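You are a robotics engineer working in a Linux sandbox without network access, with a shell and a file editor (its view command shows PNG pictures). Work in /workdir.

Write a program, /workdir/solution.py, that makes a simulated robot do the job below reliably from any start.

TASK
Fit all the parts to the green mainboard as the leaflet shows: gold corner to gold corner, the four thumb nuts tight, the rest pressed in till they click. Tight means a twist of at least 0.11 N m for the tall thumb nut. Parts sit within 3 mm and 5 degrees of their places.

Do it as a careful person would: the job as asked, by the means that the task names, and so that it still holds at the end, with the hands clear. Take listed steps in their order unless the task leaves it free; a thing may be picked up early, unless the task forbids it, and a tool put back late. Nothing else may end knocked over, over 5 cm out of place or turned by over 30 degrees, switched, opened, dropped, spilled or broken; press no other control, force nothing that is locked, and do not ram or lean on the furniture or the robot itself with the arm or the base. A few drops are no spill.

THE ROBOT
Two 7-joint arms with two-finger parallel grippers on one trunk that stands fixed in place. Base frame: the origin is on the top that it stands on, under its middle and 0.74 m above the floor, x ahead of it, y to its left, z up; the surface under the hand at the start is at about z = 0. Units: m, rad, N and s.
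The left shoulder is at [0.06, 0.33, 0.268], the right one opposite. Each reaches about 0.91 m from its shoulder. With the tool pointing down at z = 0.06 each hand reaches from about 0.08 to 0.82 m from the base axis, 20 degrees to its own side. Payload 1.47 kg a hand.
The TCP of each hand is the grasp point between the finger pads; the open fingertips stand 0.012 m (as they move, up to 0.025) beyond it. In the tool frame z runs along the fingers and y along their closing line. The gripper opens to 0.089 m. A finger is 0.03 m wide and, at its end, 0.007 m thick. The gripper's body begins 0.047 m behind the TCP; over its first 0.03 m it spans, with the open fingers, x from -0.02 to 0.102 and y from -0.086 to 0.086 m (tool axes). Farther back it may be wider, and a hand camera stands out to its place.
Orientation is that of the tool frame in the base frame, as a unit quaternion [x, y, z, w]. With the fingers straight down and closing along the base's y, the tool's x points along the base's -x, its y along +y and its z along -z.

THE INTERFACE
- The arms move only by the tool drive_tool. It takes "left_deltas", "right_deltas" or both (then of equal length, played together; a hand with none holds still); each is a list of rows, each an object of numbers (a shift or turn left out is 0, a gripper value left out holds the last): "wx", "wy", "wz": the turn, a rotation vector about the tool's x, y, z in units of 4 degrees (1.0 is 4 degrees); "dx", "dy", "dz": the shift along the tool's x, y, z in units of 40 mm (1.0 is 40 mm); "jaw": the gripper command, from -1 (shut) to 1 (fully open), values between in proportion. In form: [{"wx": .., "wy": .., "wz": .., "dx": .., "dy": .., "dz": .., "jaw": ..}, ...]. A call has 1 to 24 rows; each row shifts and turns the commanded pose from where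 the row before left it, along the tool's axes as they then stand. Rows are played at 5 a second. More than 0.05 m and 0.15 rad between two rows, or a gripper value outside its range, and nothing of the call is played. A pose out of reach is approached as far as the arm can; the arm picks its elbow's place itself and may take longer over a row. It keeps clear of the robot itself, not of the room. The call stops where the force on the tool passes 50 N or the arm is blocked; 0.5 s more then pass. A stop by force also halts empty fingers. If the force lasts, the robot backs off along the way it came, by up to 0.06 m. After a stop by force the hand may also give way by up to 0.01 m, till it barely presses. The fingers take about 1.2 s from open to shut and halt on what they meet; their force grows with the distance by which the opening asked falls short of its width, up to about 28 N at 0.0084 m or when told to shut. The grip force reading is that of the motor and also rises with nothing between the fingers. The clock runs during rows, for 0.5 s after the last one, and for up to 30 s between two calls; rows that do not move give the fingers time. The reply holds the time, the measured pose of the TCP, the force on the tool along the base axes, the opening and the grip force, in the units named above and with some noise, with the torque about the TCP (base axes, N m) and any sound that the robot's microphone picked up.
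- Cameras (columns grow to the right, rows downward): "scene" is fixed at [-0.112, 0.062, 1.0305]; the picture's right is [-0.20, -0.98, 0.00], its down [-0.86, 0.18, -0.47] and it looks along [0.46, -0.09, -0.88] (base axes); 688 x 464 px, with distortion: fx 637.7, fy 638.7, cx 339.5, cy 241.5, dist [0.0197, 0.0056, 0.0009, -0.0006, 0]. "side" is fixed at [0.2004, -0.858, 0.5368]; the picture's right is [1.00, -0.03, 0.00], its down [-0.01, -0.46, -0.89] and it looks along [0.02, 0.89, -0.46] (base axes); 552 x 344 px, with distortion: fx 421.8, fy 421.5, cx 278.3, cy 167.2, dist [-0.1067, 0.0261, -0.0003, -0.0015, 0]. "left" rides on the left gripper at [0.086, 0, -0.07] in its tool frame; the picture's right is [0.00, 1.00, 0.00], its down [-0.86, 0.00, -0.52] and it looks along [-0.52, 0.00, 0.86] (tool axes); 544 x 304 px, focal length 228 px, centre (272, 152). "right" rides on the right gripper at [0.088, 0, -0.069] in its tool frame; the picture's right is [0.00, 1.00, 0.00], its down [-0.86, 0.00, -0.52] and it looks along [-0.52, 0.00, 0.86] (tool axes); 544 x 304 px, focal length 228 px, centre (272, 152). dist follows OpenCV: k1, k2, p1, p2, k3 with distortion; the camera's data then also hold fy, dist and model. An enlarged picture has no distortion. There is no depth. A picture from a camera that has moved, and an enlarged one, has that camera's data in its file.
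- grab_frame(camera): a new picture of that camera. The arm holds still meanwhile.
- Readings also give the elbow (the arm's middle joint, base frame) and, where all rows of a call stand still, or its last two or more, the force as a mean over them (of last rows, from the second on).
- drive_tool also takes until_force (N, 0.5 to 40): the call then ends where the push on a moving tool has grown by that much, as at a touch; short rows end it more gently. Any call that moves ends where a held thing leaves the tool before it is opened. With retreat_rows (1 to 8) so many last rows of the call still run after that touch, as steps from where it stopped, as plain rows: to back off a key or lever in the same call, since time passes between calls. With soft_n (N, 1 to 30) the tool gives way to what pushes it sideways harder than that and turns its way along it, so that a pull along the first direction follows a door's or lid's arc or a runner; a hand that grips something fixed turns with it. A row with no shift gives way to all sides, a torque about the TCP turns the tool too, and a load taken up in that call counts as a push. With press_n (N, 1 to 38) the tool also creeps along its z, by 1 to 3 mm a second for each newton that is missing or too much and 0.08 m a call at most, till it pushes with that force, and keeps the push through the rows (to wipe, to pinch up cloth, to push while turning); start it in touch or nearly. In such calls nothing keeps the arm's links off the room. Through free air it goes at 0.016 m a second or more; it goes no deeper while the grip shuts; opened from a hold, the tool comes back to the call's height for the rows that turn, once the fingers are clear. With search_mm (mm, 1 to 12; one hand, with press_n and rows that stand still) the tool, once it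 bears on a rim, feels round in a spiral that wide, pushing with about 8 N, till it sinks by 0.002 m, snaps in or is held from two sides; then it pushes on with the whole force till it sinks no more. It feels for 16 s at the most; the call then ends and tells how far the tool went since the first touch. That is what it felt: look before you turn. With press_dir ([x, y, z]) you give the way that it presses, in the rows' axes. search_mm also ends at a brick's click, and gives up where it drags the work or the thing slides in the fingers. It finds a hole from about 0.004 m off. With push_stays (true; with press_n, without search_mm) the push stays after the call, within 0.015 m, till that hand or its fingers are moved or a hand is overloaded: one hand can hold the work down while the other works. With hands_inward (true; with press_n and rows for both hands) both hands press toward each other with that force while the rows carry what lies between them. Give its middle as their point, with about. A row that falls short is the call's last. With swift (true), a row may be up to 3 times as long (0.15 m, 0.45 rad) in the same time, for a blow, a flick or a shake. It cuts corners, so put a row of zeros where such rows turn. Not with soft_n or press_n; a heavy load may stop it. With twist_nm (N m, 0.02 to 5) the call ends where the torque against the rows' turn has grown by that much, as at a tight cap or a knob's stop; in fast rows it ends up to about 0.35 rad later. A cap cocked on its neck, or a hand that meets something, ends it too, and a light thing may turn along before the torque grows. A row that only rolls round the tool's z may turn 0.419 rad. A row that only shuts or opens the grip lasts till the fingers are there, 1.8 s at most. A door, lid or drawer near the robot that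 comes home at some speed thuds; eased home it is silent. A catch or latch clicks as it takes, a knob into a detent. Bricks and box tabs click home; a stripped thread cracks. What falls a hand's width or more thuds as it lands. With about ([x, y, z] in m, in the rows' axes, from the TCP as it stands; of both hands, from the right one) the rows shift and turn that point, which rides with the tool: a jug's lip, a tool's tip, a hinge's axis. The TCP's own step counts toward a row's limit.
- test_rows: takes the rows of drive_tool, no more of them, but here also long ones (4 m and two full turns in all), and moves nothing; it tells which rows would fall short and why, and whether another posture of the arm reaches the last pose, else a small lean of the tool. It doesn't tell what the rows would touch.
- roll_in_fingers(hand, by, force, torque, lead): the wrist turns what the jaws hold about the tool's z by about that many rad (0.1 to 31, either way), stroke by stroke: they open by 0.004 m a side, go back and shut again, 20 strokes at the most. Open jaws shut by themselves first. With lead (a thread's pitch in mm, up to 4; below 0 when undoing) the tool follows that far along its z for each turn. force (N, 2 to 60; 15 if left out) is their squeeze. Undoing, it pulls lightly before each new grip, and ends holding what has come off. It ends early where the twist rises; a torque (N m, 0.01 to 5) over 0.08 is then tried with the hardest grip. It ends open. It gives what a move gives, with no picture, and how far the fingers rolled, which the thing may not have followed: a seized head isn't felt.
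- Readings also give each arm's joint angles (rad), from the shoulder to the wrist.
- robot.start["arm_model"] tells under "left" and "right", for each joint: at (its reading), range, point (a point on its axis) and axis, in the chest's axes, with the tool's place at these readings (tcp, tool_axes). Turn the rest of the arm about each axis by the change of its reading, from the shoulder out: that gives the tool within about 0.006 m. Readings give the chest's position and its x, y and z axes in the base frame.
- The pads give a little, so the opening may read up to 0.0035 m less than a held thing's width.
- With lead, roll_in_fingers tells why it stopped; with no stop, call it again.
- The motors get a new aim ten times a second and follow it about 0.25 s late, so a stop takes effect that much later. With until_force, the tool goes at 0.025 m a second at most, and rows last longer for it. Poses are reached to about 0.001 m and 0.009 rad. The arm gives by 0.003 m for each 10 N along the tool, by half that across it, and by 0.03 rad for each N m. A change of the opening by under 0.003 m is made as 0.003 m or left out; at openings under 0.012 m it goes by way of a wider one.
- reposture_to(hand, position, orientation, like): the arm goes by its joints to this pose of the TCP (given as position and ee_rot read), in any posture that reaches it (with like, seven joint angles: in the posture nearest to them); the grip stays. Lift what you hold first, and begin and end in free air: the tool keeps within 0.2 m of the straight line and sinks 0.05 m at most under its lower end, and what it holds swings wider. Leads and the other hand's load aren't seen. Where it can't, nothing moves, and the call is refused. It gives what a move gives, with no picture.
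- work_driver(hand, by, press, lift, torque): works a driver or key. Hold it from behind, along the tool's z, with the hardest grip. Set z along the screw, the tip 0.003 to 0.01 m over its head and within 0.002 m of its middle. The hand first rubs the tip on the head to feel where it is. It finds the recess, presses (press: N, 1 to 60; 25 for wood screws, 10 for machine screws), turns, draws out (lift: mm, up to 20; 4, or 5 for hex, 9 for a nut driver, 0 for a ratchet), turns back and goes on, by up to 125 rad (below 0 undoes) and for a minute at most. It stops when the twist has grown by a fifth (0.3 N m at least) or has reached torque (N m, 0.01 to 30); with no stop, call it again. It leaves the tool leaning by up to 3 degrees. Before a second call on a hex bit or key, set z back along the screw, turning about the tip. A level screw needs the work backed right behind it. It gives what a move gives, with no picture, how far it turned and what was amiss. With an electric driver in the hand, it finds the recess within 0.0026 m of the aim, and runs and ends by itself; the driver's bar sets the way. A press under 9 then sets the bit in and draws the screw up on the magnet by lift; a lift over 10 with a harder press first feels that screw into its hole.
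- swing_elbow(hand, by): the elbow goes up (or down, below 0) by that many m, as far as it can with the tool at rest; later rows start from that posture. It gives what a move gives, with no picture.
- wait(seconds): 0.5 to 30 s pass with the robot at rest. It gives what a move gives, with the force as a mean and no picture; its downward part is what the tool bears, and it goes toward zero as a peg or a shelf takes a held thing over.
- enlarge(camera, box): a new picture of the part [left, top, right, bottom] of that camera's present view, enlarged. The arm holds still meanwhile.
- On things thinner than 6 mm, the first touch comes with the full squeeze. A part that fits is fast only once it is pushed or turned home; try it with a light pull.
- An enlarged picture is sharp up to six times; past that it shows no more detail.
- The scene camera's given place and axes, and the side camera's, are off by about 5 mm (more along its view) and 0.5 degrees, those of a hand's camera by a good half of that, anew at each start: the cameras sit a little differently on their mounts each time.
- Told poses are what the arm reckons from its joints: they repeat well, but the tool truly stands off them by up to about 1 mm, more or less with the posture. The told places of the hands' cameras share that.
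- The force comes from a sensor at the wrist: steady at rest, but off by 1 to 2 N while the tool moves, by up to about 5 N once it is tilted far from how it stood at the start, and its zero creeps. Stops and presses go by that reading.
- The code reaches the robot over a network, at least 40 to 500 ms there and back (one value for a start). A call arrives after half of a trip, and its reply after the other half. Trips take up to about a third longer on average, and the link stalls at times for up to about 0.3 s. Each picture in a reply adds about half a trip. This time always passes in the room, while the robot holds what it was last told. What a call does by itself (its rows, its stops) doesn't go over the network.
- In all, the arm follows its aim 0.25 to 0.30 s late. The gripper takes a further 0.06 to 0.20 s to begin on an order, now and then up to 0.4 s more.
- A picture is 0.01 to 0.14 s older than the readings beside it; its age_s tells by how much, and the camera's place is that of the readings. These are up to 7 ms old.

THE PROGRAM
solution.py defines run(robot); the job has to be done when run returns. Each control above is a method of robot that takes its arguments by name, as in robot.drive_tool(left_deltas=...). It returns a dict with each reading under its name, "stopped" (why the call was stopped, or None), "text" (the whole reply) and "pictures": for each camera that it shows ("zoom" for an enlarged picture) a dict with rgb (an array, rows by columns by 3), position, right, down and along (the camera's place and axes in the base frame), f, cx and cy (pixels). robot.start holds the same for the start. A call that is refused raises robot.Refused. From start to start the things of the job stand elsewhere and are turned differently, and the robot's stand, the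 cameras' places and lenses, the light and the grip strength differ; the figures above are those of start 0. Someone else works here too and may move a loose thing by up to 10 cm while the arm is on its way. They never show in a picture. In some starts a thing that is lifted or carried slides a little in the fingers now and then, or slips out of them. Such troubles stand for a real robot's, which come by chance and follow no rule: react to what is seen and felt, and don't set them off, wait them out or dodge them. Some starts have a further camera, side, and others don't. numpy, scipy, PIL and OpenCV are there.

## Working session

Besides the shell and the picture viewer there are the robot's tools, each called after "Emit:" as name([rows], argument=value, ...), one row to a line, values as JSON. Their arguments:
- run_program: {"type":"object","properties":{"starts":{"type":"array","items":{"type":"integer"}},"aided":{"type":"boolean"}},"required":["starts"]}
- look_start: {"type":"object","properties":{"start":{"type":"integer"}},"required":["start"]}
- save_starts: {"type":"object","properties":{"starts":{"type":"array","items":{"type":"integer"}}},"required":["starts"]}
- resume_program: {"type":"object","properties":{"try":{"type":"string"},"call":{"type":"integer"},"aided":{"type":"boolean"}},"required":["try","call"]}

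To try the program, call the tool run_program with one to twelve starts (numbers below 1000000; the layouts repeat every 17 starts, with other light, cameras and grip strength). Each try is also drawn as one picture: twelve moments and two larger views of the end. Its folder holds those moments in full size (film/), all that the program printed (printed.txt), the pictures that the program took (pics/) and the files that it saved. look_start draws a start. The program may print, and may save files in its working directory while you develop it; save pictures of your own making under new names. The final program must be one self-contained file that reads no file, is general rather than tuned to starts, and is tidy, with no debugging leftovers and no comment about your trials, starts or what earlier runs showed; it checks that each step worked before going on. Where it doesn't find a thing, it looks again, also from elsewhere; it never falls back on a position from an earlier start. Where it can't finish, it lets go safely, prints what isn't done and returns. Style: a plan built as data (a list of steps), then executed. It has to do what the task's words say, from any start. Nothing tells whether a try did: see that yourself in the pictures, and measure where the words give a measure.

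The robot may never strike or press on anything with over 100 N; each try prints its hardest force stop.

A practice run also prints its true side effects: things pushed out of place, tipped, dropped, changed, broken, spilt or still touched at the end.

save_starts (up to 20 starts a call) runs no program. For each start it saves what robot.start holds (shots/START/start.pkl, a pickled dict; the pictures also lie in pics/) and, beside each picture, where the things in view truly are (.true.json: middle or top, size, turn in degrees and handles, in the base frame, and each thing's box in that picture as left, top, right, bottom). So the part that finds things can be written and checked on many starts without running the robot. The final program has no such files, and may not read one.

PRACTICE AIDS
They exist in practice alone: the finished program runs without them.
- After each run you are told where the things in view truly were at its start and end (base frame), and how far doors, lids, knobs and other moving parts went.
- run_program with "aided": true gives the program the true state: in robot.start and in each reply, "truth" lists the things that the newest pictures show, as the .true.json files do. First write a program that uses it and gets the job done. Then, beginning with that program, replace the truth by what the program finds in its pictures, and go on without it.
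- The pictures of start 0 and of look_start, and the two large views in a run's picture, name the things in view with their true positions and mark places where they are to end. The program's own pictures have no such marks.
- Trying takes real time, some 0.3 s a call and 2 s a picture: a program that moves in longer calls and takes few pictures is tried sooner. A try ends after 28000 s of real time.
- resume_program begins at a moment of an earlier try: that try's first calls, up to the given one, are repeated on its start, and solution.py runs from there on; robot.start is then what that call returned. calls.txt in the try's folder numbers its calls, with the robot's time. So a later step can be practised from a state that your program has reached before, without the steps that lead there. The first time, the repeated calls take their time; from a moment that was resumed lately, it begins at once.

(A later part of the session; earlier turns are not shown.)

```bash
cd /workdir; cat src/00* src/10* src/20*
```

```text
import heapq
import itertools
from contextlib import suppress
from dataclasses import dataclass, field
from functools import cached_property, lru_cache

import cv2
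import numpy as np
from scipy.optimize import least_squares
from scipy.sparse.csgraph import dijkstra
from scipy.spatial import KDTree
from scipy.spatial.transform import Rotation
# ---------------------------------------------------------------------------
# Geometry. Lengths are in mm throughout; poses are 4 x 4 matrices.
# ---------------------------------------------------------------------------

X, Y, Z = np.eye(3)


def pose(R=None, p=(0, 0, 0)):
    T = np.eye(4)
    if R is not None:
        T[:3, :3] = R
    T[:3, 3] = p
    return T


def shift(x=0.0, y=0.0, z=0.0):
    return pose(None, (x, y, z))


def rotation(axis, degrees):
    return Rotation.from_rotvec(np.radians(degrees) * np.asarray(axis, float)).as_matrix()


def turn(axis, degrees):
    return pose(rotation(axis, degrees))


def inverse(T):
    return pose(T[:3, :3].T, -T[:3, :3].T @ T[:3, 3])


def apply(T, points):
    return np.asarray(points, float) @ T[:3, :3].T + T[:3, 3]


def apply_each(poses, points):
    """The points under each of many poses."""
    return points @ poses[:, :3, :3].swapaxes(1, 2) + poses[:, None, :3, 3]


def step_pose(v):
    """The pose of a shift v[:3] and a rotation vector v[3:]."""
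    return pose(Rotation.from_rotvec(v[3:6]).as_matrix(), v[:3])


def rotvec(R):
    return Rotation.from_matrix(R).as_rotvec()


def angle_between(A, B):
    return np.degrees(np.linalg.norm(rotvec(A[:3, :3].T @ B[:3, :3])))


def distance(A, B):
    return np.linalg.norm(A[:3, 3] - B[:3, 3])


def dot(a, b):
    return np.einsum("...i,...i", a, b)


def length(v):
    return np.sqrt(dot(v, v))


def unit(v):
    v = np.asarray(v, float)
    return v / (length(v)[..., None] + 1e-12)


def shuffled(values):
    return np.random.default_rng(0).permutation(values)


def box(x0, x1, y0, y1, z0, z1, colour=""):
    return (x0, x1, y0, y1, z0, z1, colour, False)


def block(x, y, wide, deep, z0, z1, colour=""):
    return box(x - wide / 2, x + wide / 2, y - deep / 2, y + deep / 2, z0, z1, colour)


def rod(x, y, diameter, z0, z1, colour=""):
    return block(x, y, diameter, diameter, z0, z1, colour)[:-1] + (True,)


def frame(x, y, wide, deep, wall, z0, z1, colour):
    """Four walls round an opening."""
    a, b = (wide - wall) / 2, (deep - wall) / 2
    return ([block(x + s * a, y, wall, deep, z0, z1, colour) for s in (-1, 1)]
            + [block(x, y + s * b, wide, wall, z0, z1, colour) for s in (-1, 1)])


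class Shape:
    """A union of boxes and upright rods, with sample points along its edges."""

    def __init__(self, solids, step=2.0):
        self.solids = list(solids)
        bounds = np.array([s[:6] for s in solids], float).reshape(-1, 3, 2)
        self.mid = bounds.mean(2)
        self.half = (bounds[:, :, 1] - bounds[:, :, 0]) / 2
        self.colour = np.array([s[6] for s in solids])
        self.round = np.array([s[7] for s in solids])
        self.low, self.high = bounds[:, :, 0].min(0), bounds[:, :, 1].max(0)
        self.centre = (self.low + self.high) / 2
        self.radius = np.linalg.norm(self.high - self.low) / 2
        self.step = step

    def distances(self, points, which=slice(None)):
        """Signed distance of each point from each solid."""
        x, y, z = (np.abs(points[..., i, None] - self.mid[which, i]) for i in range(3))
        is_round = self.round[which]
        if is_round.any():
            x, y = np.where(is_round, np.sqrt(x * x + y * y), x), np.where(is_round, -1e3, y)
        x, y, z = (d - half for d, half in zip((x, y, z), self.half[which].T))
        outside = np.sqrt(sum(np.maximum(d, 0) ** 2 for d in (x, y, z)))
        return outside + np.minimum(np.maximum(np.maximum(x, y), z), 0)

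    def distance(self, points):
        return self.distances(points).min(-1)

    def hides(self, points, eye):
        """Whether the shape stands between each point and the eye."""
        if not len(points):
            return np.zeros(0, bool)
        middle = points.mean(0)
        sight, towards = eye - middle, self.mid - middle
        aside = towards - np.clip(towards @ sight / (sight @ sight), 0, 1)[:, None] * sight
        k = length(aside) < length(self.half) + length(points - middle).max()
        if not k.any():
            return np.zeros(len(points), bool)
        half, is_round = self.half[k], self.round[k]
        o = points[:, None] - self.mid[k]
        d = (eye - points + 1e-9)[:, None]
        enter, leave = np.zeros(o.shape[:2]), np.ones(o.shape[:2])
        for i in range(3):
            a, b = (-half[:, i] - o[..., i]) / d[..., i], (half[:, i] - o[..., i]) / d[..., i]
            enter, leave = np.maximum(enter, np.minimum(a, b)), np.minimum(leave, np.maximum(a, b))
        if is_round.any():
            o, d = o[:, is_round, :2], d[..., :2]
            dd, od = dot(d, d), dot(o, d)
            root = np.sqrt(np.maximum(od ** 2 - dd * (dot(o, o) - half[is_round, 0] ** 2), 0))
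            enter[:, is_round] = np.maximum(enter[:, is_round], (-od - root) / dd)
            leave[:, is_round] = np.minimum(leave[:, is_round], (-od + root) / dd)
        return (leave > enter).any(1)

    def _along(self, extent):
        n = max(1, int(round(extent / self.step)))
        return (np.arange(n) + 0.5) / n * 2 - 1

    @cached_property
    def edges(self):
        """Points on the edges in random order, with both face normals and a way out.

        Where like edges crowd together, as on fins, they are sampled more thinly.
        """
        rows = []
        for k, half in enumerate(self.half):
            if self.round[k]:
                a = np.pi * self._along(max(2 * np.pi * half[0], 10 * self.step))
                rows += [(k, r + s * Z, r, s * Z) for s in (-1, 1)
                         for r in np.outer(np.cos(a), X) + np.outer(np.sin(a), Y)]
                continue
            for i, (t, m, n) in enumerate(((X, Y, Z), (Y, Z, X), (Z, X, Y))):
                if 2 * half[i] > 0.45 * self.step:
                    rows += [(k, u * t + a * m + b * n, a * m, b * n) for a in (-1, 1)
                             for b in (-1, 1) for u in self._along(2 * half[i])]
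        k, u, m, n = (np.array(column) for column in zip(*rows))
        points = self.mid[k] + self.half[k] * u
        alike = self.colour[k][:, None] == self.colour
        beside = [self.distances(points + 0.12 * s * (m - n)) < 0 for s in (1, -1)]
        buried = self.distance(points + 0.12 * (m + n)) < 0
        filled = [b.any(1) for b in beside]
        seam = ((beside[0] | beside[1]) & alike).any(1) & (filled[0] ^ filled[1]) & ~buried
        keep = np.flatnonzero(~seam & ~(buried & filled[0] & filled[1]))
        lines = np.c_[points, 99 * np.abs(np.cross(m, n)), 99 * (m + n)][keep]
        crowd = KDTree(lines).query_ball_point(lines, 9, return_length=True) * self.step / 18
        keep = shuffled(keep[shuffled(len(keep)) * crowd < 1.3 * len(keep)])
        out = np.where(buried[:, None], np.where(filled[0][:, None], n - m, m - n), m + n)
        return points[keep], np.cross(m, n)[keep], out[keep], m[keep], n[keep]

    def outline(self, eye, most):
        """About that many edge points seen from eye, with their directions and weights."""
        points, tangent, out, m, n = (column[:2 * most] for column in self.edges)
        sight = unit(eye - points)
        facing = np.minimum(dot(m, sight), dot(n, sight))
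        columns = [(points, tangent, out, np.where(facing < 0, 1.0, np.minimum(3 * facing, 0.6)))]
        for j in np.flatnonzero(self.round & (self.half[:, 2] > 0.3)):
            v = (eye - self.mid[j])[:2]
            spread = np.arccos(min(1.0, self.half[j, 0] / (np.hypot(*v) + 1e-9)))
            heights = self._along(2 * self.half[j, 2] * len(points) / len(self.edges[0]))
            a = np.repeat(np.arctan2(v[1], v[0]) + np.array([-spread, spread]), len(heights))
            r = np.stack([np.cos(a), np.sin(a), 0 * a], 1)
            up = np.outer(np.r_[heights, heights], Z)
            columns.append((self.mid[j] + self.half[j] * (r + up), 0 * r + Z, r, np.ones(len(r))))
        points, tangent, out, weight = (np.concatenate(column) for column in zip(*columns))
        seen = ~self.hides(points + 0.06 * out, eye)
        return points[seen], tangent[seen], weight[seen]

    def bulk(self, eye):
        """How large the shape looks from eye, as a weight of about 1."""
        faces = np.prod(self.high - self.low) / (self.high - self.low)
        return (faces @ np.abs(unit(eye - self.centre)) / np.linalg.norm(faces)) ** 0.3

    def patches(self, eye, most):
        """Up to that many surface points seen from eye, with their colours and weights."""
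        points, colours, normals = (column[:4 * most] for column in self.skin)
        facing = dot(normals, unit(eye - points))
        seen = np.flatnonzero(facing > 0.15)
        seen = seen[~self.hides(points[seen] + 0.05 * normals[seen], eye)][:most]
        return points[seen], colours[seen], facing[seen]

    @cached_property
    def skin(self):
        """Points on the surface with their colours and normals, the rare colours early."""
        rows = []
        for k, (mid, half) in enumerate(zip(self.mid, self.half)):
            ticks = [h * self._along(2 * h) for h in half]
            for i, axis in enumerate((X, Y, Z)):
                for s in (-1, 1):
                    face = ticks[:i] + [[s * half[i]]] + ticks[i + 1:]
                    p = np.stack(np.meshgrid(*face), -1).reshape(-1, 3)
                    normal = np.tile(s * axis, (len(p), 1))
                    if self.round[k]:
                        p[:, :2] = unit(p[:, :2]) * np.abs(p[:, :2]).max(1, keepdims=True)
                        normal = normal if i == 2 else unit(p * [1, 1, 0])
                    rows.append((mid + p, np.full(len(p), k), normal))
        points, k, normals = (np.concatenate(column) for column in zip(*rows))
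        colours = self.colour[k]
        outer = np.flatnonzero((self.nearness(points + 0.03 * normals, 1) > 0) & (colours != ""))
        _, group, counts = np.unique(colours[outer], return_inverse=True, return_counts=True)
        outer = outer[np.argsort(shuffled(len(outer)) * np.sqrt(counts[group]))]
        return points[outer], colours[outer], normals[outer]

    @cached_property
    def wire(self):
        """Points along the edges of all solids, corners included."""
        points = []
        for mid, half, is_round in zip(self.mid, self.half, self.round):
            step = max(3.0, min(half.min() / 2, half.max() / 8, 15))
            ticks = [np.linspace(-h, h, 1 + int(np.ceil(2 * h / step))) for h in half]
            if is_round:
                a = np.linspace(0, 2 * np.pi, 12, endpoint=False)
                points += [mid + np.stack([half[0] * np.cos(a), half[0] * np.sin(a), 0 * a + z], 1)
                           for z in ticks[2]]
                continue
            for i in range(3):
                lines = [t if j == i else t[[0, -1]] for j, t in enumerate(ticks)]
                points.append(mid + np.stack(np.meshgrid(*lines), -1).reshape(-1, 3))
        return np.unique(np.concatenate(points).round(2), axis=0)

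    @cached_property
    def balls(self):
        """Rows of centre and radius: spheres that cover the shape."""
        rows = []
        for mid, half in zip(self.mid, self.half):
            n = np.ceil(half / max(17, half.min()) - 1e-6).astype(int)
            cells = np.meshgrid(*[((np.arange(k) + 0.5) / k * 2 - 1) * h for k, h in zip(n, half)])
            rows += [(*(mid + c), 0.9 * np.linalg.norm(half / n))
                     for c in np.stack(cells, -1).reshape(-1, 3)]
        return np.array(rows)

    def nearness(self, points, enough):
        """Each point's distance from the shape, told only up to enough."""
        result = np.array(np.broadcast_to(enough, points.shape[:-1]), float)
        near = (np.abs(points - self.centre) - (self.high - self.centre)).max(-1) < result
        if near.any():
            p, best = points[near], result[near]
            low, high = (p - best[:, None]).min(0), (p + best[:, None]).max(0)
            which = np.flatnonzero(((self.mid + self.half > low)
                                    & (self.mid - self.half < high)).all(1))
            for chunk in np.array_split(which, 1 + len(which) * len(p) // 100000):
                if len(chunk):
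                    best = np.minimum(best, self.distances(p, chunk).min(-1))
            result[near] = best
        return result


def gap(shape, T, things, enough=3.0):
    """The distance of the shape at T from the nearest of the posed shapes, up to enough."""
    for other, P in things:
        M = inverse(P) @ T
        if (length(apply(M, shape.centre) - other.centre) < shape.radius + other.radius + enough
                and other.distance(apply(M, shape.balls[:, :3])).min() < shape.balls[:, 3].max() + 5 + enough):
            enough = min(other.nearness(apply(M, shape.wire), enough).min(),
                         shape.nearness(apply(inverse(M), other.wire), enough).min())
    return enough


def nearness(points, things, enough):
    """Each point's distance from the nearest of the posed shapes, up to enough."""
    result = np.array(np.broadcast_to(enough, points.shape[:-1]), float)
    flat = points.reshape(-1, 3)
    low, high = flat.min(0) - np.max(enough), flat.max(0) + np.max(enough)
    for shape, T in things:
        centre = apply(T, shape.centre)
        if length(centre - np.clip(centre, low, high)) < shape.radius:
            result = shape.nearness(apply(inverse(T), points), result)
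    return result
# ---------------------------------------------------------------------------
# The arms and grippers
# ---------------------------------------------------------------------------

SIDES = ("left", "right")
SHOULDER = {"left": np.array([60.0, 330, 268]), "right": np.array([60.0, -330, 268])}
JOINT_SIGN = {"left": np.array([-1.0, 1, -1, -1, -1, 1, -1]),
              "right": np.array([1.0, 1, 1, -1, 1, 1, 1])}
JOINT_ZERO = np.array([0, 0, 0, np.pi, 0, 0, 0])
JOINT_LOW = np.array([-3.054, -2.024, -3.054, -0.052, -3.054, -1.658, -3.054])
JOINT_HIGH = np.array([3.054, 2.059, 3.054, 3.159, 3.054, 3.106, 3.054])
LINKS = ((0, 0, 0), (0, -1, 0), (0, 1, 293), (52.5, 1, 0), (77.5, 1, 342.5), (0, 1, 0),
         (76, -1, 246.8))
TWISTS = {k: turn(X, 90 * k) for k in (-1, 0, 1)}

# Spheres round the arm: link, centre in that link's frame, radius.
ARM_BALLS = np.array([
    (1, 0, 0, 0, 68), (1, 0, 0, 65, 58), (1, 0, -75, 50, 60), (2, 0, 0, -145, 60),
    (2, 18, 0, -72, 62), (3, 0, 0, 45, 58), (3, 0, 0, -55, 58), (3, 35, -55, -60, 60),
    (3, 70, -120, -40, 58), (3, 77, -170, 0, 50), (4, 0, 0, -112, 56), (4, 0, 0, -56, 66),
    (5, 0, 0, 38, 50), (5, 0, 0, -38, 50), (5, 76, 5, 0, 54), (5, 76, 60, 0, 46)], float)
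UPPER_ARM, FOREARM, WRIST = slice(0, 5), slice(3, None), slice(12, None)

# The robot's standing parts: the post on its swivel, and the two columns.
TRUNK = Shape(
    [rod(0, 0, 98, 0, 40), block(0, 0, 76, 76, 40, 92), box(-120, 69, -26, 26, 90, 118),
     box(-160, 20, -22, 22, 118, 700)]
    + [rod(60, y, diameter, 0, top) for y in (-330, 330)
       for diameter, top in ((128, 14), (106, 190))])

# The hand camera in the tool's frame, as its maker gives it.
LENS = pose(np.array([[0, 1, 0], [-0.8566, 0, -0.516], [-0.516, 0, 0.8566]]).T, (87, 0, -70))
FULL_OPENING = 89.0
PAD_HALF = 16.0


def tip(width):
    """How far the fingertips stand beyond the TCP at this opening."""
    return np.sqrt(55 ** 2 - (width / 2 - 9) ** 2) - 30


@lru_cache(None)
def _fingers(width):
    w, t = width / 2, tip(width)
    finger = [(PAD_HALF, w, w + 7, t - 41, t), (8, w + 7, w + 13.5, t - 56, t - 8),
              (14, w + 6, w + 30, t - 66, t - 43), (14, w + 20, w + 50, t - 82, t - 56)]
    return Shape([box(-x, x, *sorted((s * y0, s * y1)), z0, z1)
                  for x, y0, y1, z0, z1 in finger for s in (-1, 1)])


@lru_cache(None)
def _gripper(width):
    return Shape(_fingers(width).solids + [
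        box(-27, 27, -51, 51, -75, -46), box(-36, 36, -51, 51, -150, -75),
        box(-56, -33, -17, 17, -120, -80), box(75, 108, -15, 15, -98, -65),
        box(35, 85, -7, 7, -128, -92), rod(0, 0, 78, -190, -150)])


def fingers(width):
    """The shape of the two fingers in the tool's frame."""
    return _fingers(round(float(np.clip(width, 0, FULL_OPENING)) * 2) / 2)


def gripper(width):
    """The whole gripper's shape in the tool's frame."""
    return _gripper(round(float(np.clip(width, 0, FULL_OPENING)) * 2) / 2)


def link_poses(side, joints):
    """The frames of the seven links; the last is the tool's."""
    angles = np.asarray(joints) * JOINT_SIGN[side] + JOINT_ZERO
    T, frames = pose(None, SHOULDER[side]), []
    for i, (a, twist, d) in enumerate(LINKS):
        M = np.zeros(angles.shape[:-1] + (4, 4))
        M[..., 0, 0] = M[..., 1, 1] = np.cos(angles[..., i])
        M[..., 1, 0] = np.sin(angles[..., i])
        M[..., 0, 1] = -M[..., 1, 0]
        M[..., 2:, 2:] = [[1, d], [0, 1]]
        T = T @ TWISTS[twist] @ shift(a) @ M
        frames.append(T)
    return np.stack(frames, -3)


def postures(side, T, count=180, margin=0.1):
    """Sets of joint angles that bring the tool to T, sampled over the last joint."""
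    R = T[:3, :3]
    (_, _, upper), (a3, _, _), (a4, _, fore), _, (a6, _, tool) = LINKS[2:]
    c7 = np.linspace(JOINT_LOW[6] + margin, JOINT_HIGH[6] - margin, count)
    s, c = np.sin(c7)[:, None], np.cos(c7)[:, None]
    x6, z6 = c * R[:, 0] - s * R[:, 1], -s * R[:, 0] - c * R[:, 1]
    v = T[:3, 3] - tool * R[:, 2] - a6 * x6 - SHOULDER[side]
    l1, l2 = np.hypot(upper, a3), np.hypot(a4, fore)
    found = []
    with np.errstate(invalid="ignore"):
        c4 = (np.arctan2(a3 * fore + upper * a4, a3 * a4 - upper * fore)
              - np.arccos((dot(v, v) - l1 ** 2 - l2 ** 2) / (2 * l1 * l2)))
        s4, k4 = np.sin(c4)[:, None], np.cos(c4)[:, None]
        across, along = a4 + a3 * k4 + upper * s4, fore + a3 * s4 - upper * k4
        flat = v - dot(v, z6)[:, None] * z6
        share = along / np.linalg.norm(flat, axis=1, keepdims=True)
        for wrist in (1, -1):
            z5 = share * unit(flat) + wrist * np.sqrt(1 - share ** 2) * np.cross(z6, unit(flat))
            x4 = (v - along * z5) / across
            z4 = np.cross(z5, x4)
            x3, z3 = k4 * x4 + s4 * z5, s4 * x4 - k4 * z5
            c5 = np.arctan2(dot(z6, x4), -dot(z6, z4))
            x5 = np.cos(c5)[:, None] * x4 + np.sin(c5)[:, None] * z4
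            c6 = np.arctan2(dot(x6, z5), dot(x6, x5))
            for g in (1, -1):
                found.append(np.stack([
                    np.arctan2(g * z3[:, 1], g * z3[:, 0]), g * np.arccos(z3[:, 2]),
                    np.arctan2(g * np.cross(z3, x3)[:, 2], -g * x3[:, 2]), c4, c5, c6, c7], 1))
        q = (np.vstack(found) - JOINT_ZERO) * JOINT_SIGN[side]
        return q[((q > JOINT_LOW + margin) & (q < JOINT_HIGH - margin)).all(1)]


def strain(joints):
    """How awkward each posture is: near a limit, twisted, stretched or with the wrist straight."""
    room = np.minimum(joints - JOINT_LOW, JOINT_HIGH - joints)
    q = np.moveaxis(joints, -1, 0)
    return (4 * (np.maximum(0.55 - room, 0) ** 2).sum(-1) + 0.25 * q[2] ** 2 + 0.06 * q[4] ** 2
            + 0.02 * q[6] ** 2 + 2.5 * np.clip(0.45 - q[5], 0, 1) + 1.5 * np.maximum(0.9 - q[3], 0)
            + np.maximum(np.abs(q[1]) - 0.7, 0) + np.maximum(np.abs(q[0]) - 1.9, 0))
```

```bash
cd /workdir; cat src/50*
```

```text
# ---------------------------------------------------------------------------
# What is known of the bench, and moving the hands over it
# ---------------------------------------------------------------------------

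CLEARANCE = 14.0
WALL = 700.0
FLOOR = 40.0
STANDOFF = 55.0
NO_TOOL = np.zeros((0, 4))
WAITING_PLACES = ((340, 420, 380, 20), (190, 600, 400, 65), (40, 640, 400, 95))
JOINT_WEIGHTS = np.array([1.0, 1.0, 0.7, 0.7, 0.35, 0.35, 0.2])


class Setback(Exception):
    """Something did not go as planned, and the step has to be taken up afresh."""


@dataclass(eq=False)
class Part:
    kind: Kind
    pose: np.ndarray
    step: Step = None
    fast: bool = False

    @property
    def centre(self):
        return apply(self.pose, self.kind.shape.centre)


class Bench:
    """The robot's last readings, and the things that have been seen on the bench."""

    def __init__(self, robot):
        self.robot, self.reply = robot, robot.start
        self.cameras = robot.start["pictures"]
        self.board = None
        self.camera_error = np.eye(4)
        self.fixtures = [(TRUNK, np.eye(4))]
        self.parts, self.mirages, self.traces = [], [], []
        self.clicks = 0
        self.hands = [Hand(self, side) for side in SIDES]
        self.rng = np.random.default_rng(0)

    def call(self, control, **arguments):
        try:
            reply = getattr(self.robot, control)(**arguments)
        except self.robot.Refused as refusal:
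            raise Setback(f"the robot refused {control}: {refusal}") from None
        self.reply = {**self.reply, **reply}
        self.clicks += any(line.startswith("heard") and ("snap" in line or "click" in line)
                           for line in reply["text"].splitlines())
        for hand in self.hands:
            if hand.held:
                hand.held.pose = hand.pose @ hand.hold
        return reply

    def furnish(self, board, leaflet):
        self.board = board
        self.fixtures = [(TRUNK, np.eye(4)), leaflet] + [
            (shape, board) for shape in (BOARD, TRAY, MAT, HOLDERS, NEIGHBOURS)]

    def things(self, but=()):
        return self.fixtures + [(p.kind.body, p.pose) for p in self.parts if p not in but]

    def loose(self, kind=None):
        return [p for p in self.parts if p.step is None and kind in (None, p.kind)]

    def missing(self, kind):
        return sum(s.kind is kind for s in PLAN) - sum(p.kind is kind for p in self.parts)

    def lose(self, part):
        """Forget the part, but for the place at which to look for it first."""
        self.parts.remove(part)
        self.traces.append(apply(inverse(self.board), part.centre)[:2])

    def level(self, point):
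        """The height on which a thing would lie at this point."""
        x, y, _ = apply(inverse(self.board), point)
        under = [shape.high[2] + 2 for shape in (MAT, TRAY) if shape.distance(np.array([x, y, 10])) <= 0]
        return max(under, default=0)


def moved_balls(T, shape):
    return np.c_[apply(T, shape.balls[:, :3]), shape.balls[:, 3]]


def apart(centres, radii, other_centres, other_radii):
    """For each set of spheres, its least distance from the other spheres."""
    squares = (dot(centres, centres)[..., None] + dot(other_centres, other_centres)[..., None, :]
               - 2 * centres @ other_centres.swapaxes(-1, -2))
    return (np.sqrt(np.abs(squares)) - radii[:, None] - other_radii).min((-1, -2))


class Hand:
    """One arm with its gripper and camera. Its aim is the pose that it was last told."""

    def __init__(self, bench, side):
        self.bench, self.side = bench, side
        self.bias = np.zeros(3)
        self.camera_error = np.eye(4)
        self.held, self.hold, self.span = None, None, 0.0
        self.aim = self.pose

    def reading(self, name):
        return np.array(self.bench.reply[f"{self.side}_{name}"], float)

    @property
    def other(self):
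        return self.bench.hands[1 - SIDES.index(self.side)]

    @property
    def pose(self):
        return pose(Rotation.from_quat(self.reading("ee_rot")).as_matrix(),
                    1000 * self.reading("position") + self.bias)

    @property
    def joints(self):
        return self.reading("joint angles")

    @property
    def width(self):
        return 1000 * float(self.reading("grip_width"))

    @property
    def tool_balls(self):
        """Spheres round the gripper and what it holds, in the tool's frame."""
        rows = gripper(self.width).balls
        return np.vstack([rows, moved_balls(self.hold, self.held.kind.body)]) if self.held else rows

    @property
    def shoulder(self):
        """The spheres round that part of the arm which stays in place."""
        return tuple(column[:2] for column in self.balls(self.joints, NO_TOOL))

    def balls(self, joints, tool=None):
        """Centres and radii of spheres round the arm and its tool."""
        tool = self.tool_balls if tool is None else tool
        frames = link_poses(self.side, joints)
        links = frames[..., ARM_BALLS[:, 0].astype(int), :3, :]
        centres = (links[..., :3] @ ARM_BALLS[:, 1:4, None])[..., 0] + links[..., 3]
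        ends = tool[:, :3] @ frames[..., 6, :3, :3].swapaxes(-1, -2) + frames[..., 6, None, :3, 3]
        return np.concatenate([centres, ends], -2), np.r_[ARM_BALLS[:, 4], tool[:, 3]]

    def screens(self):
        """The shapes with which the arm and its gripper can stand in a camera's way."""
        links = Shape([rod(x, y, 1.7 * r, z - 0.8 * r, z + 0.8 * r)
                       for (x, y, z), r in zip(*self.balls(self.joints, NO_TOOL))])
        return [(links, np.eye(4)), (gripper(self.width), self.pose)]

    def clearance(self, joints, tool=None, partner=None, floor=0.0):
        """How much room each posture leaves; partner is the other arm's spheres."""
        centres, radii = self.balls(joints, tool)
        points, size = centres[:, FOREARM], radii[FOREARM]
        room = np.minimum.reduce([nearness(points, self.bench.things([self.held]), size + 2 * CLEARANCE),
                                  points[..., 2] - floor, WALL - points[..., 0]])
        return np.minimum.reduce([
            (room - size).min(1), apart(centres, radii, *(partner or self.other.balls(self.other.joints))),
            apart(centres[:, WRIST], radii[WRIST], centres[:, UPPER_ARM], radii[UPPER_ARM])])

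    def posture(self, T, near=None, tool=None, partner=None, room=CLEARANCE / 2):
        """The best free posture that puts the tool at T, and its cost; None if there is none."""
        q = postures(self.side, shift(*-self.bias) @ T, 90, 0.15)
        start = self.joints if near is None else near
        cost = strain(q) + (0.04 if near is None else 6.0) * (((q - start) * JOINT_WEIGHTS) ** 2).sum(1)
        best = np.argsort(cost)[:30:2] if near is None else np.argsort(cost)[:4]
        if not len(best):
            return None
        free = self.clearance(q[best], tool, partner)
        cost = np.where(free > room, cost[best] + np.maximum(1.5 * CLEARANCE - free, 0) / 40, np.inf)
        return (q[best[cost.argmin()]], cost.min()) if cost.min() < 8 else None

    def gate(self, T, joints, way, tool=None, partner=None):
        """The nearest pose from T along the way at which the tool is in free air, and its posture."""
        for reach in range(0, 101, 20):
            P = shift(*reach * way) @ T
            found = self.posture(P, joints, tool, partner, room=5)
            if found:
                return P, found[0]
        return None

    def route(self, goal):
        """Postures that lead clear of everything from the present one to the goal."""
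        start = self.joints
        ends = link_poses(self.side, np.array([start, goal]))[:, 6]
        slack = self.clearance(np.array([start, goal])) - 1
        floor = np.clip(min((c[:, 2] - r).min() for c, r in map(self.balls, (start, goal))) - CLEARANCE, 0, FLOOR)

        def passable(a, b):
            way = np.linspace(a, b, 4 + int(45 * np.abs((b - a) * JOINT_WEIGHTS).sum()))
            tool = link_poses(self.side, way)[:, 6]
            gone = np.linalg.norm(tool[:, None, :3, 3] - ends[:, :3, 3], axis=-1)
            needed = np.minimum(CLEARANCE, (slack + 0.12 * gone).min(1))
            return (self.clearance(way, floor=floor) > needed).all()

        if passable(start, goal):
            return [goal]
        nodes = [start, goal]
        for q, T in ((start, ends[0]), (goal, ends[1])):
            for move in ((0, 0, 40), (0, 0, 100), (0, 0, 200), -70 * T[:3, 2], (-80, 0, 60)):
                found = self.posture(shift(*move) @ T, near=q)
                nodes += [found[0]] if found else []
        blends = self.bench.rng.random((120, 1)) * (goal - start) + start + self.bench.rng.normal(
            (0, -0.3, 0, 0, 0, 0, 0), 0.35, (120, 7))
        blends = blends[((blends > JOINT_LOW + 0.1) & (blends < JOINT_HIGH - 0.1)).all(1)]
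        nodes = np.vstack([nodes, blends[self.clearance(blends) > CLEARANCE][:24] if len(blends) else blends])
        lengths = np.linalg.norm((nodes[:, None] - nodes) * JOINT_WEIGHTS, axis=-1) + 0.3
        lengths[0, 1] = lengths[1, 0] = 0
        checked = set()
        for _ in range(120):
            before = dijkstra(lengths, indices=1, return_predecessors=True)[1]
            path = [0]
            while before[path[-1]] >= 0:
                path.append(before[path[-1]])
            if len(path) == 1:
                break
            for edge in zip(path, path[1:]):
                if edge not in checked and not passable(*nodes[list(edge)]):
                    lengths[edge] = lengths[edge[::-1]] = 0
                    break
                checked.add(edge)
            else:
                return list(nodes[path[1:]])
        raise Setback(f"no free way for the {self.side} arm")

    def swing(self, goal, T=None):
        """Go straight by the joints, in stretches that keep the tool near its line."""
        way = np.linspace(self.joints, goal, 15)
        tool = link_poses(self.side, way)[:, 6]
        p = tool[:, :3, 3]
        if (np.linalg.norm(p - np.linspace(p[0], p[-1], 15), axis=1).max() > 110
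                or p[:, 2].min() < min(p[0, 2], p[-1, 2]) - 25
                or np.abs((goal - way[0])[:6]).max() > 1.7):
            self.swing(way[7])
            return self.swing(goal, T)
        told = tool[-1] if T is None else shift(*-self.bias) @ T
        reply = self.bench.call(
            "reposture_to", hand=self.side, position=(told[:3, 3] / 1000).tolist(),
            orientation=Rotation.from_matrix(told[:3, :3]).as_quat().tolist(), like=goal.tolist())
        self.settle(reply, shift(*self.bias) @ told)
        if reply["stopped"]:
            raise Setback(f"the {self.side} arm was stopped: {reply['stopped']}")

    def travel(self, T, joints):
        """Go through free air to the pose T, in the given posture."""
        *via, last = self.route(joints)
        for q in via:
            self.swing(q)
        self.swing(last, T)

    def settle(self, reply, aim):
        """Note where a move has left the hand, and whether it still has its load."""
        self.aim = self.pose if reply["stopped"] else aim
        log(self, reply, aim)  # DEV
        if self.held and ("left the tool" in (reply["stopped"] or "") or self.width < 0.5 * self.span):
            part, self.held = self.held, None
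            self.bench.lose(part)
            raise Setback(f"the {part.kind.name} slipped out of the fingers")

    def slide(self, T, step=12.0, rest=2, **options):
        """Move the tool along a straight line to T."""
        twist = rotvec(self.aim[:3, :3].T @ T[:3, :3])
        way = T[:3, 3] - self.aim[:3, 3]
        count = max(min(np.linalg.norm(way) / step, 24 - rest), np.linalg.norm(twist) / 0.05, 1)
        count = min(int(np.ceil(count)), 24 - rest)
        rows, R = [], self.aim[:3, :3]
        for _ in range(count):
            values = np.r_[R.T @ way / 40, np.degrees(twist) / 4] / count
            rows.append(dict(zip(("dx", "dy", "dz", "wx", "wy", "wz"), values.tolist())))
            R = R @ Rotation.from_rotvec(twist / count).as_matrix()
        reply = self.bench.call("drive_tool", **{f"{self.side}_deltas": rows + [{}] * rest}, **options)
        self.settle(reply, T)
        return reply

    def set_opening(self, width):
        jaw = float(np.clip(2 * width / FULL_OPENING - 1, -1, 1))
        self.settle(self.bench.call("drive_tool", **{f"{self.side}_deltas": [{"jaw": jaw}]}), self.aim)

    def enter(self, T, joints, way):
        """Travel to the nearest free pose along the way from T."""
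        gate = self.gate(T, joints, way)
        if gate is None:
            raise Setback(f"no room for the {self.side} hand to come near")
        self.travel(*gate)

    def advance(self, T, **options):
        """Slide to T, ready to stop at a touch; tell whether the tool got there."""
        if distance(self.aim, T) > 0.1 or angle_between(self.aim, T) > 0.1:
            self.slide(T, **{"step": 4.0, "until_force": 7.0, **options})
        return distance(self.pose, T) < 3

    def withdraw(self, least, way=None):
        """Back off along the way or the fingers, at least so far, into free air."""
        way = -self.pose[:3, 2] if way is None else way
        T = shift(*least * way) @ self.aim
        self.slide((self.gate(T, self.joints, way) or (T,))[0], step=8.0, rest=0)

    def let_go(self, opening):
        self.held = None
        self.set_opening(opening)
        self.withdraw(STANDOFF)

    def stand_by(self, partner=None, first=0):
        """Take the arm out of the way, to its own side."""
        s = 1 if self.side == "left" else -1
        for x, y, z, yaw in WAITING_PLACES[first:]:
            T = shift(x, s * y, z) @ turn(Z, s * yaw) @ turn(X, 180)
            found = self.posture(T, partner=partner, room=2 * CLEARANCE - 1)
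            if found:
                return None if distance(self.pose, T) < 20 else self.travel(T, found[0])
        raise Setback(f"no place for the {self.side} arm to wait")
```

```bash
cd /workdir; cat src/70*
```

```text
# ---------------------------------------------------------------------------
# Choosing how to hold a part
# ---------------------------------------------------------------------------

MOST_LEAN = {"lay": 16, "click": 46, "screw": 46}
HAND_OVER_COST, MOVING_COST = 3.0, 7.0


@dataclass(eq=False)
class Approach:
    """Grasps that share one attitude R of the tool, in the part's frame.

    For each there is the TCP's place, the cost of its weakness, and how far off the part's
    upright axis the pads bear.
    """
    R: np.ndarray
    span: float
    places: np.ndarray
    costs: np.ndarray
    levers: np.ndarray

    def feelers(self, width):
        """For each grasp, the points of the fingers that are likeliest to meet something."""
        return self.places[:, None] + finger_points(width) @ self.R.T


@dataclass
class Grasp:
    """G is the tool's pose in the part's frame.

    For each of the sites that it was chosen for, it has the arm's posture and the opening
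    with which the jaws come or go.
    """
    cost: float
    hand: Hand
    approach: Approach
    G: np.ndarray
    sites: list
    joints: list
    openings: list

    @property
    def span(self):
        return self.approach.span


def lattice(*ticks):
    return np.stack(np.meshgrid(*ticks), -1).reshape(-1, len(ticks))


def lean(R):
    """The angle of the tool's z from straight down."""
    return np.degrees(np.arccos(np.clip(-R[2, 2], -1, 1)))


def opening_for(span, margin):
    return float(np.clip(span + 2 * margin, 13.0, FULL_OPENING))


@lru_cache(None)
def finger_points(width):
    w, t = width / 2, tip(width)
    return np.vstack([lattice(np.linspace(-PAD_HALF, PAD_HALF, 5), [-w - 7, -w, w, w + 7], [t]),
                      lattice([-PAD_HALF, PAD_HALF], [-w - 3.5, w + 3.5], t - np.array([8, 18, 30, 41])),
                      lattice([-8, 8], [-w - 13.5, w + 13.5], [t - 8])])


def flat_approaches(kind, solid, axis):
    """The approaches to one pair of faces of a solid, from all round."""
    grip = Shape([solid])
    plane, half = np.delete(np.eye(3), axis, 0), np.delete(grip.half[0], axis)
    span, edge = 2 * grip.half[0, axis], (half < 1) | [grip.round[0], False]
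    face = lattice(*([0.0] if is_edge else np.linspace(-h, h, 25) for h, is_edge in zip(half, edge)))
    inside = np.where(edge, 99, half - np.abs(face)).min(1)
    steps = np.clip(half / 5, 1.0, 6.0)
    tips = lattice(*(s * np.arange(-((h + 17) // s), (h + 17) // s + 1) for h, s in zip(half, steps)))
    face, tips = grip.mid[0] + face @ plane, grip.mid[0] + tips @ plane
    t = tip(span)
    pads = lattice(np.linspace(-1, 1, 6) * (PAD_HALF + 1.5), [-span / 2 - 1, span / 2 + 1],
                   t + 1.5 - np.r_[0:30:2.5, 30:70:7])
    for angle in np.radians(np.arange(0, 360, 15)):
        z, y = np.cos(angle) * plane[0] + np.sin(angle) * plane[1], np.eye(3)[axis]
        R = np.stack([np.cross(y, z), y, z], 1)
        depth, aside = ((tips @ e)[:, None] - face @ e for e in (z, R[:, 0]))
        within = np.minimum(np.minimum(depth, 41 - depth), PAD_HALF - np.abs(aside))
        bite = 2 * np.minimum(within, inside).max(1)
        keep = np.flatnonzero((bite > 2.9) & (depth.max(1) < t + 40))
        keep = keep[kind.body.distance((tips[keep] - t * z)[:, None] + pads @ R.T).min(1) > 0.9]
        share = (within[keep] > 0) / (within[keep] > 0).sum(1, keepdims=True)
        middle = share @ face
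        spread = np.sqrt(np.abs(share @ dot(face, face) - dot(middle, middle))) + 1
        costs = ((5 / bite[keep]) ** 2 + np.abs(dot(share, aside[keep])) / 40 + dot(share, depth[keep]) / 20
                 + kind.mass * length(middle - kind.body.centre) / spread)
        if len(keep):
            yield Approach(R, span, tips[keep] - t * z, costs, length(middle[:, :2]))


@lru_cache(None)
def approaches(kind):
    """All the ways to hold a part of this kind."""
    found = []
    for rank, (solid, axis) in enumerate(kind.grips):
        spins = [rotation(Z, a) for a in range(0, 180 if solid[7] else 1, 15)]
        for a, S, flip in itertools.product(flat_approaches(kind, solid, axis), spins, (0, 180)):
            found.append(Approach(S @ a.R @ rotation(Z, flip), a.span, a.places @ S.T,
                                  a.costs + 0.15 * rank, a.levers))
    return found


def crowding(fixed, loose=3.0):
    """The cost of passing at these gaps by things that are fixed and by things that can yield."""
    cost = 0.25 * np.maximum(2.5 - fixed, 0) ** 2 + 0.15 * np.maximum(2.5 - loose, 0) ** 2
    return np.where((fixed > 0.8) & (loose > -4), cost, np.inf)


class Site:
    """A pose T of a part, and what it costs to have the fingers round the part there."""

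    def __init__(self, bench, parts, T, margins, arms):
        self.parts, self.T, self.margins, self.arms, self.estimates = parts, T, margins, arms, {}
        self.fixed = bench.things(parts + bench.loose())
        self.loose = [(p.kind.body, p.pose) for p in bench.loose() if p not in parts]

    def arm(self, hand, approach):
        """The hand's posture for the approach and its cost, if it can come there."""
        T = self.T @ pose(approach.R, approach.places[approach.costs.argmin()])
        key = (hand, *(T[:3, :3] + 0.00123).round(2).ravel())
        if key not in self.arms:
            found = hand.posture(T, tool=NO_TOOL, partner=hand.other.shoulder)
            tool = gripper(opening_for(approach.span, self.margins[0])).balls
            reached = found and hand.gate(T @ shift(z=-STANDOFF), found[0], -T[:3, 2], tool, hand.other.shoulder)
            self.arms[key] = (found[0], found[1] / 2) if reached else (None, np.inf)
        return self.arms[key]

    def rough(self, approach):
        """A quick estimate of the cost for each of the approach's grasps."""
        if approach not in self.estimates:
            up = self.T[2, :3]
            low = self.T[2, 3] + approach.places @ up + (gripper(approach.span).wire @ (up @ approach.R)).min()
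            self.estimates[approach] = costs = crowding(low)
            above = np.isfinite(costs)
            if above.any():
                points = apply(self.T, approach.feelers(opening_for(approach.span, self.margins[-1]))[above])
                costs[above] += crowding(*(nearness(points, things, 3.0).min(1) for things in (self.fixed, self.loose)))
        return self.estimates[approach]

    def cost(self, width, T):
        fixed = gap(gripper(width), T, self.fixed)
        return float(crowding(fixed, gap(gripper(width), T, self.loose) if fixed > 0 else 0))

    def exact(self, G, span):
        """The cost of the grasp G with the opening that suits it best, and that opening."""
        T, best = self.T @ G, (np.inf, 0.0)
        shut = self.cost(span, T)
        for rank, margin in enumerate(self.margins):
            opening, cost = opening_for(span, margin), shut
            for back in (0, 15, 40):
                if cost + 0.4 * rank < best[0]:
                    cost = max(cost, self.cost(opening, T @ shift(z=-back)))
            best = min(best, (cost + 0.4 * rank, opening))
        return best


class Sharing:
    """What it costs to have the fingers round a part that the other hand holds too, by G."""

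    def __init__(self, G, span):
        self.G, self.span = G, span

    def arm(self, hand, approach):
        """The cost of the two grippers' bodies being close."""
        G = pose(approach.R, approach.places[approach.costs.argmin()])
        own, other = (moved_balls(T, gripper(20))[gripper(20).balls[:, 2] < -60] for T in (G, self.G))
        room = apart(own[:, :3], own[:, 3], other[:, :3], other[:, 3])
        return None, max(30 - room, 0) / 20 if room > 0 else np.inf

    def rough(self, approach):
        return crowding(np.minimum(*(
            nearness(approach.feelers(approach.span + own), [(fingers(self.span + 10 - own), self.G)], 4.0).min(1)
            for own in (0, 10))) - 1)

    def exact(self, G, span):
        least = 4.0
        for back, (A, a, B, b) in itertools.product((0, 20), ((G, span, self.G, self.span), (self.G, self.span, G, span))):
            if least > 1:
                least = gap(gripper(opening_for(a, 5)), A @ shift(z=-back), [(gripper(b), B)], least)
        return float(crowding(least - 1)), opening_for(span, 5)


def best_first(options):
    """Pursue the options, always the cheapest so far.

    An option yields ever higher bounds on its cost, and at last a grasp. So does this.
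    """
    heap = [(0.0, n, option) for n, option in enumerate(options)]
    while heap:
        cost, n, option = heapq.heappop(heap)
        if isinstance(option, Grasp):
            yield option
            return
        yield cost
        outcome = next(option, np.inf)
        if isinstance(outcome, Grasp):
            heapq.heappush(heap, (outcome.cost, n, outcome))
        elif outcome < np.inf:
            heapq.heappush(heap, (max(cost, outcome), n, option))


def choose(options, limit=16.0):
    """The cheapest grasp that the options lead to, or None."""
    for outcome in best_first(options):
        if isinstance(outcome, Grasp):
            return outcome
        if outcome > limit:
            break
    return None


def grasping(hand, approach, costs, sites):
    """The option of using one of the approach's grasps at all of these sites."""
    yield costs.min()
    for site in sites:
        costs = costs + site.arm(hand, approach)[1]
        yield costs.min()
        costs = costs + site.rough(approach)
        yield costs.min()

    def in_full(i):
        G, cost, openings = pose(approach.R, approach.places[i]), costs[i], []
        for site in sites:
            yield cost
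            extra, opening = site.exact(G, approach.span)
            cost, openings = cost + extra, openings + [opening]
        yield cost
        yield Grasp(cost, hand, approach, G, sites, [site.arm(hand, approach)[0] for site in sites], openings)

    yield from best_first(in_full(i) for i in np.argsort(costs)[:6])


def seats(bench, step):
    """The poses in which the part is in its place."""
    ways = step.kind.symmetry or 12
    return [bench.board @ shift(*step.seat) @ turn(Z, 360 * k / ways) for k in range(ways)]


def seat_sites(bench, parts, step):
    arms = {}
    return [Site(bench, parts, T, (4.5, 2.5), arms) for T in seats(bench, step)]


def seating_costs(approach, step, leeway=0):
    """What each of the approach's grasps costs for putting the part into its socket."""
    angle = lean(approach.R)
    return approach.costs + approach.levers / 12 + (
        (angle / 30) ** 2 if angle < MOST_LEAN[step.fastening] + leeway else np.inf)


def upright_grasps(hand, step, sites):
    """For each depth, the best upright grasps with which the hand can seat the part, and their costs."""
    for a in approaches(step.kind):
        if lean(a.R) < 1:
            site = min(sites, key=lambda s: s.arm(hand, a)[1])
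            costs = seating_costs(a, step) + site.rough(a) + site.arm(hand, a)[1]
            depths = a.places[:, 2].round(1)
            for depth in np.unique(depths[costs < costs.min() + 2])[::-2]:
                i = np.where(depths == depth, costs, np.inf).argmin()
                yield costs[i], Sharing(pose(a.R, a.places[i]), a.span)


def plan_pick(bench, parts, step, whim):
    """The best grasp for picking one of the parts up, so that one hand or the other can seat it.

    Failing that, it is one with which to move the part to a better place. Whim is how far chance has a say, so that what has failed is not just done again.
    """
    sockets = seat_sites(bench, parts, step)
    takers = lru_cache(None)(lambda hand: list(upright_grasps(hand.other, step, sockets)))

    def using(hand, site, a, direct, indirect):
        yield (np.minimum(direct, indirect) + site.rough(a)).min() + site.arm(hand, a)[1]
        yield from best_first(
            [grasping(hand, a, direct, [site, socket]) for socket in sockets]
            + [passing(hand, site, a, indirect), grasping(hand, a, indirect - HAND_OVER_COST + MOVING_COST, [site])])

    def passing(hand, site, a, costs):
        yield (costs + site.rough(a)).min() + site.arm(hand, a)[1]
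        yield from best_first(grasping(hand, a, costs + cost, [site, sharing]) for cost, sharing in takers(hand)
                              if abs(a.R[:, 1] @ sharing.G[:3, 1]) % 0.999 < 0.01)

    def picking(site, a):
        base = 0.8 * (lean(site.T[:3, :3] @ a.R) / 45) ** 2 + whim * bench.rng.random()
        direct, indirect = base + seating_costs(a, step), base + a.costs + HAND_OVER_COST
        yield np.minimum(direct, indirect).min()
        yield (np.minimum(direct, indirect) + site.rough(a)).min()
        yield from best_first(using(hand, site, a, direct, indirect) for hand in bench.hands)

    sites = [Site(bench, [part], part.pose, (6.0, 3.5), {}) for part in parts]
    return choose(picking(site, a) for site in sites for a in approaches(step.kind)
                  if lean(site.T[:3, :3] @ a.R) < 76)


def plan_seating(hand, step):
    """How the hand can seat its part as it holds it now, if it can."""
    G = inverse(hand.hold)
    held = Approach(G[:3, :3], hand.span, G[None, :3, 3], np.zeros(1), np.zeros(1))
    return choose(grasping(hand, held, seating_costs(held, step, 8), [site])
                  for site in seat_sites(hand.bench, [hand.held], step))


def plan_taking(giver, step):
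    """The best grasp with which the other hand can take the part over and seat it."""
    sharing, sites = Sharing(inverse(giver.hold), giver.span), seat_sites(giver.bench, [giver.held], step)
    return choose(grasping(giver.other, a, seating_costs(a, step), [sharing, site])
                  for a in approaches(step.kind) if lean(a.R) < MOST_LEAN[step.fastening] for site in sites)
```

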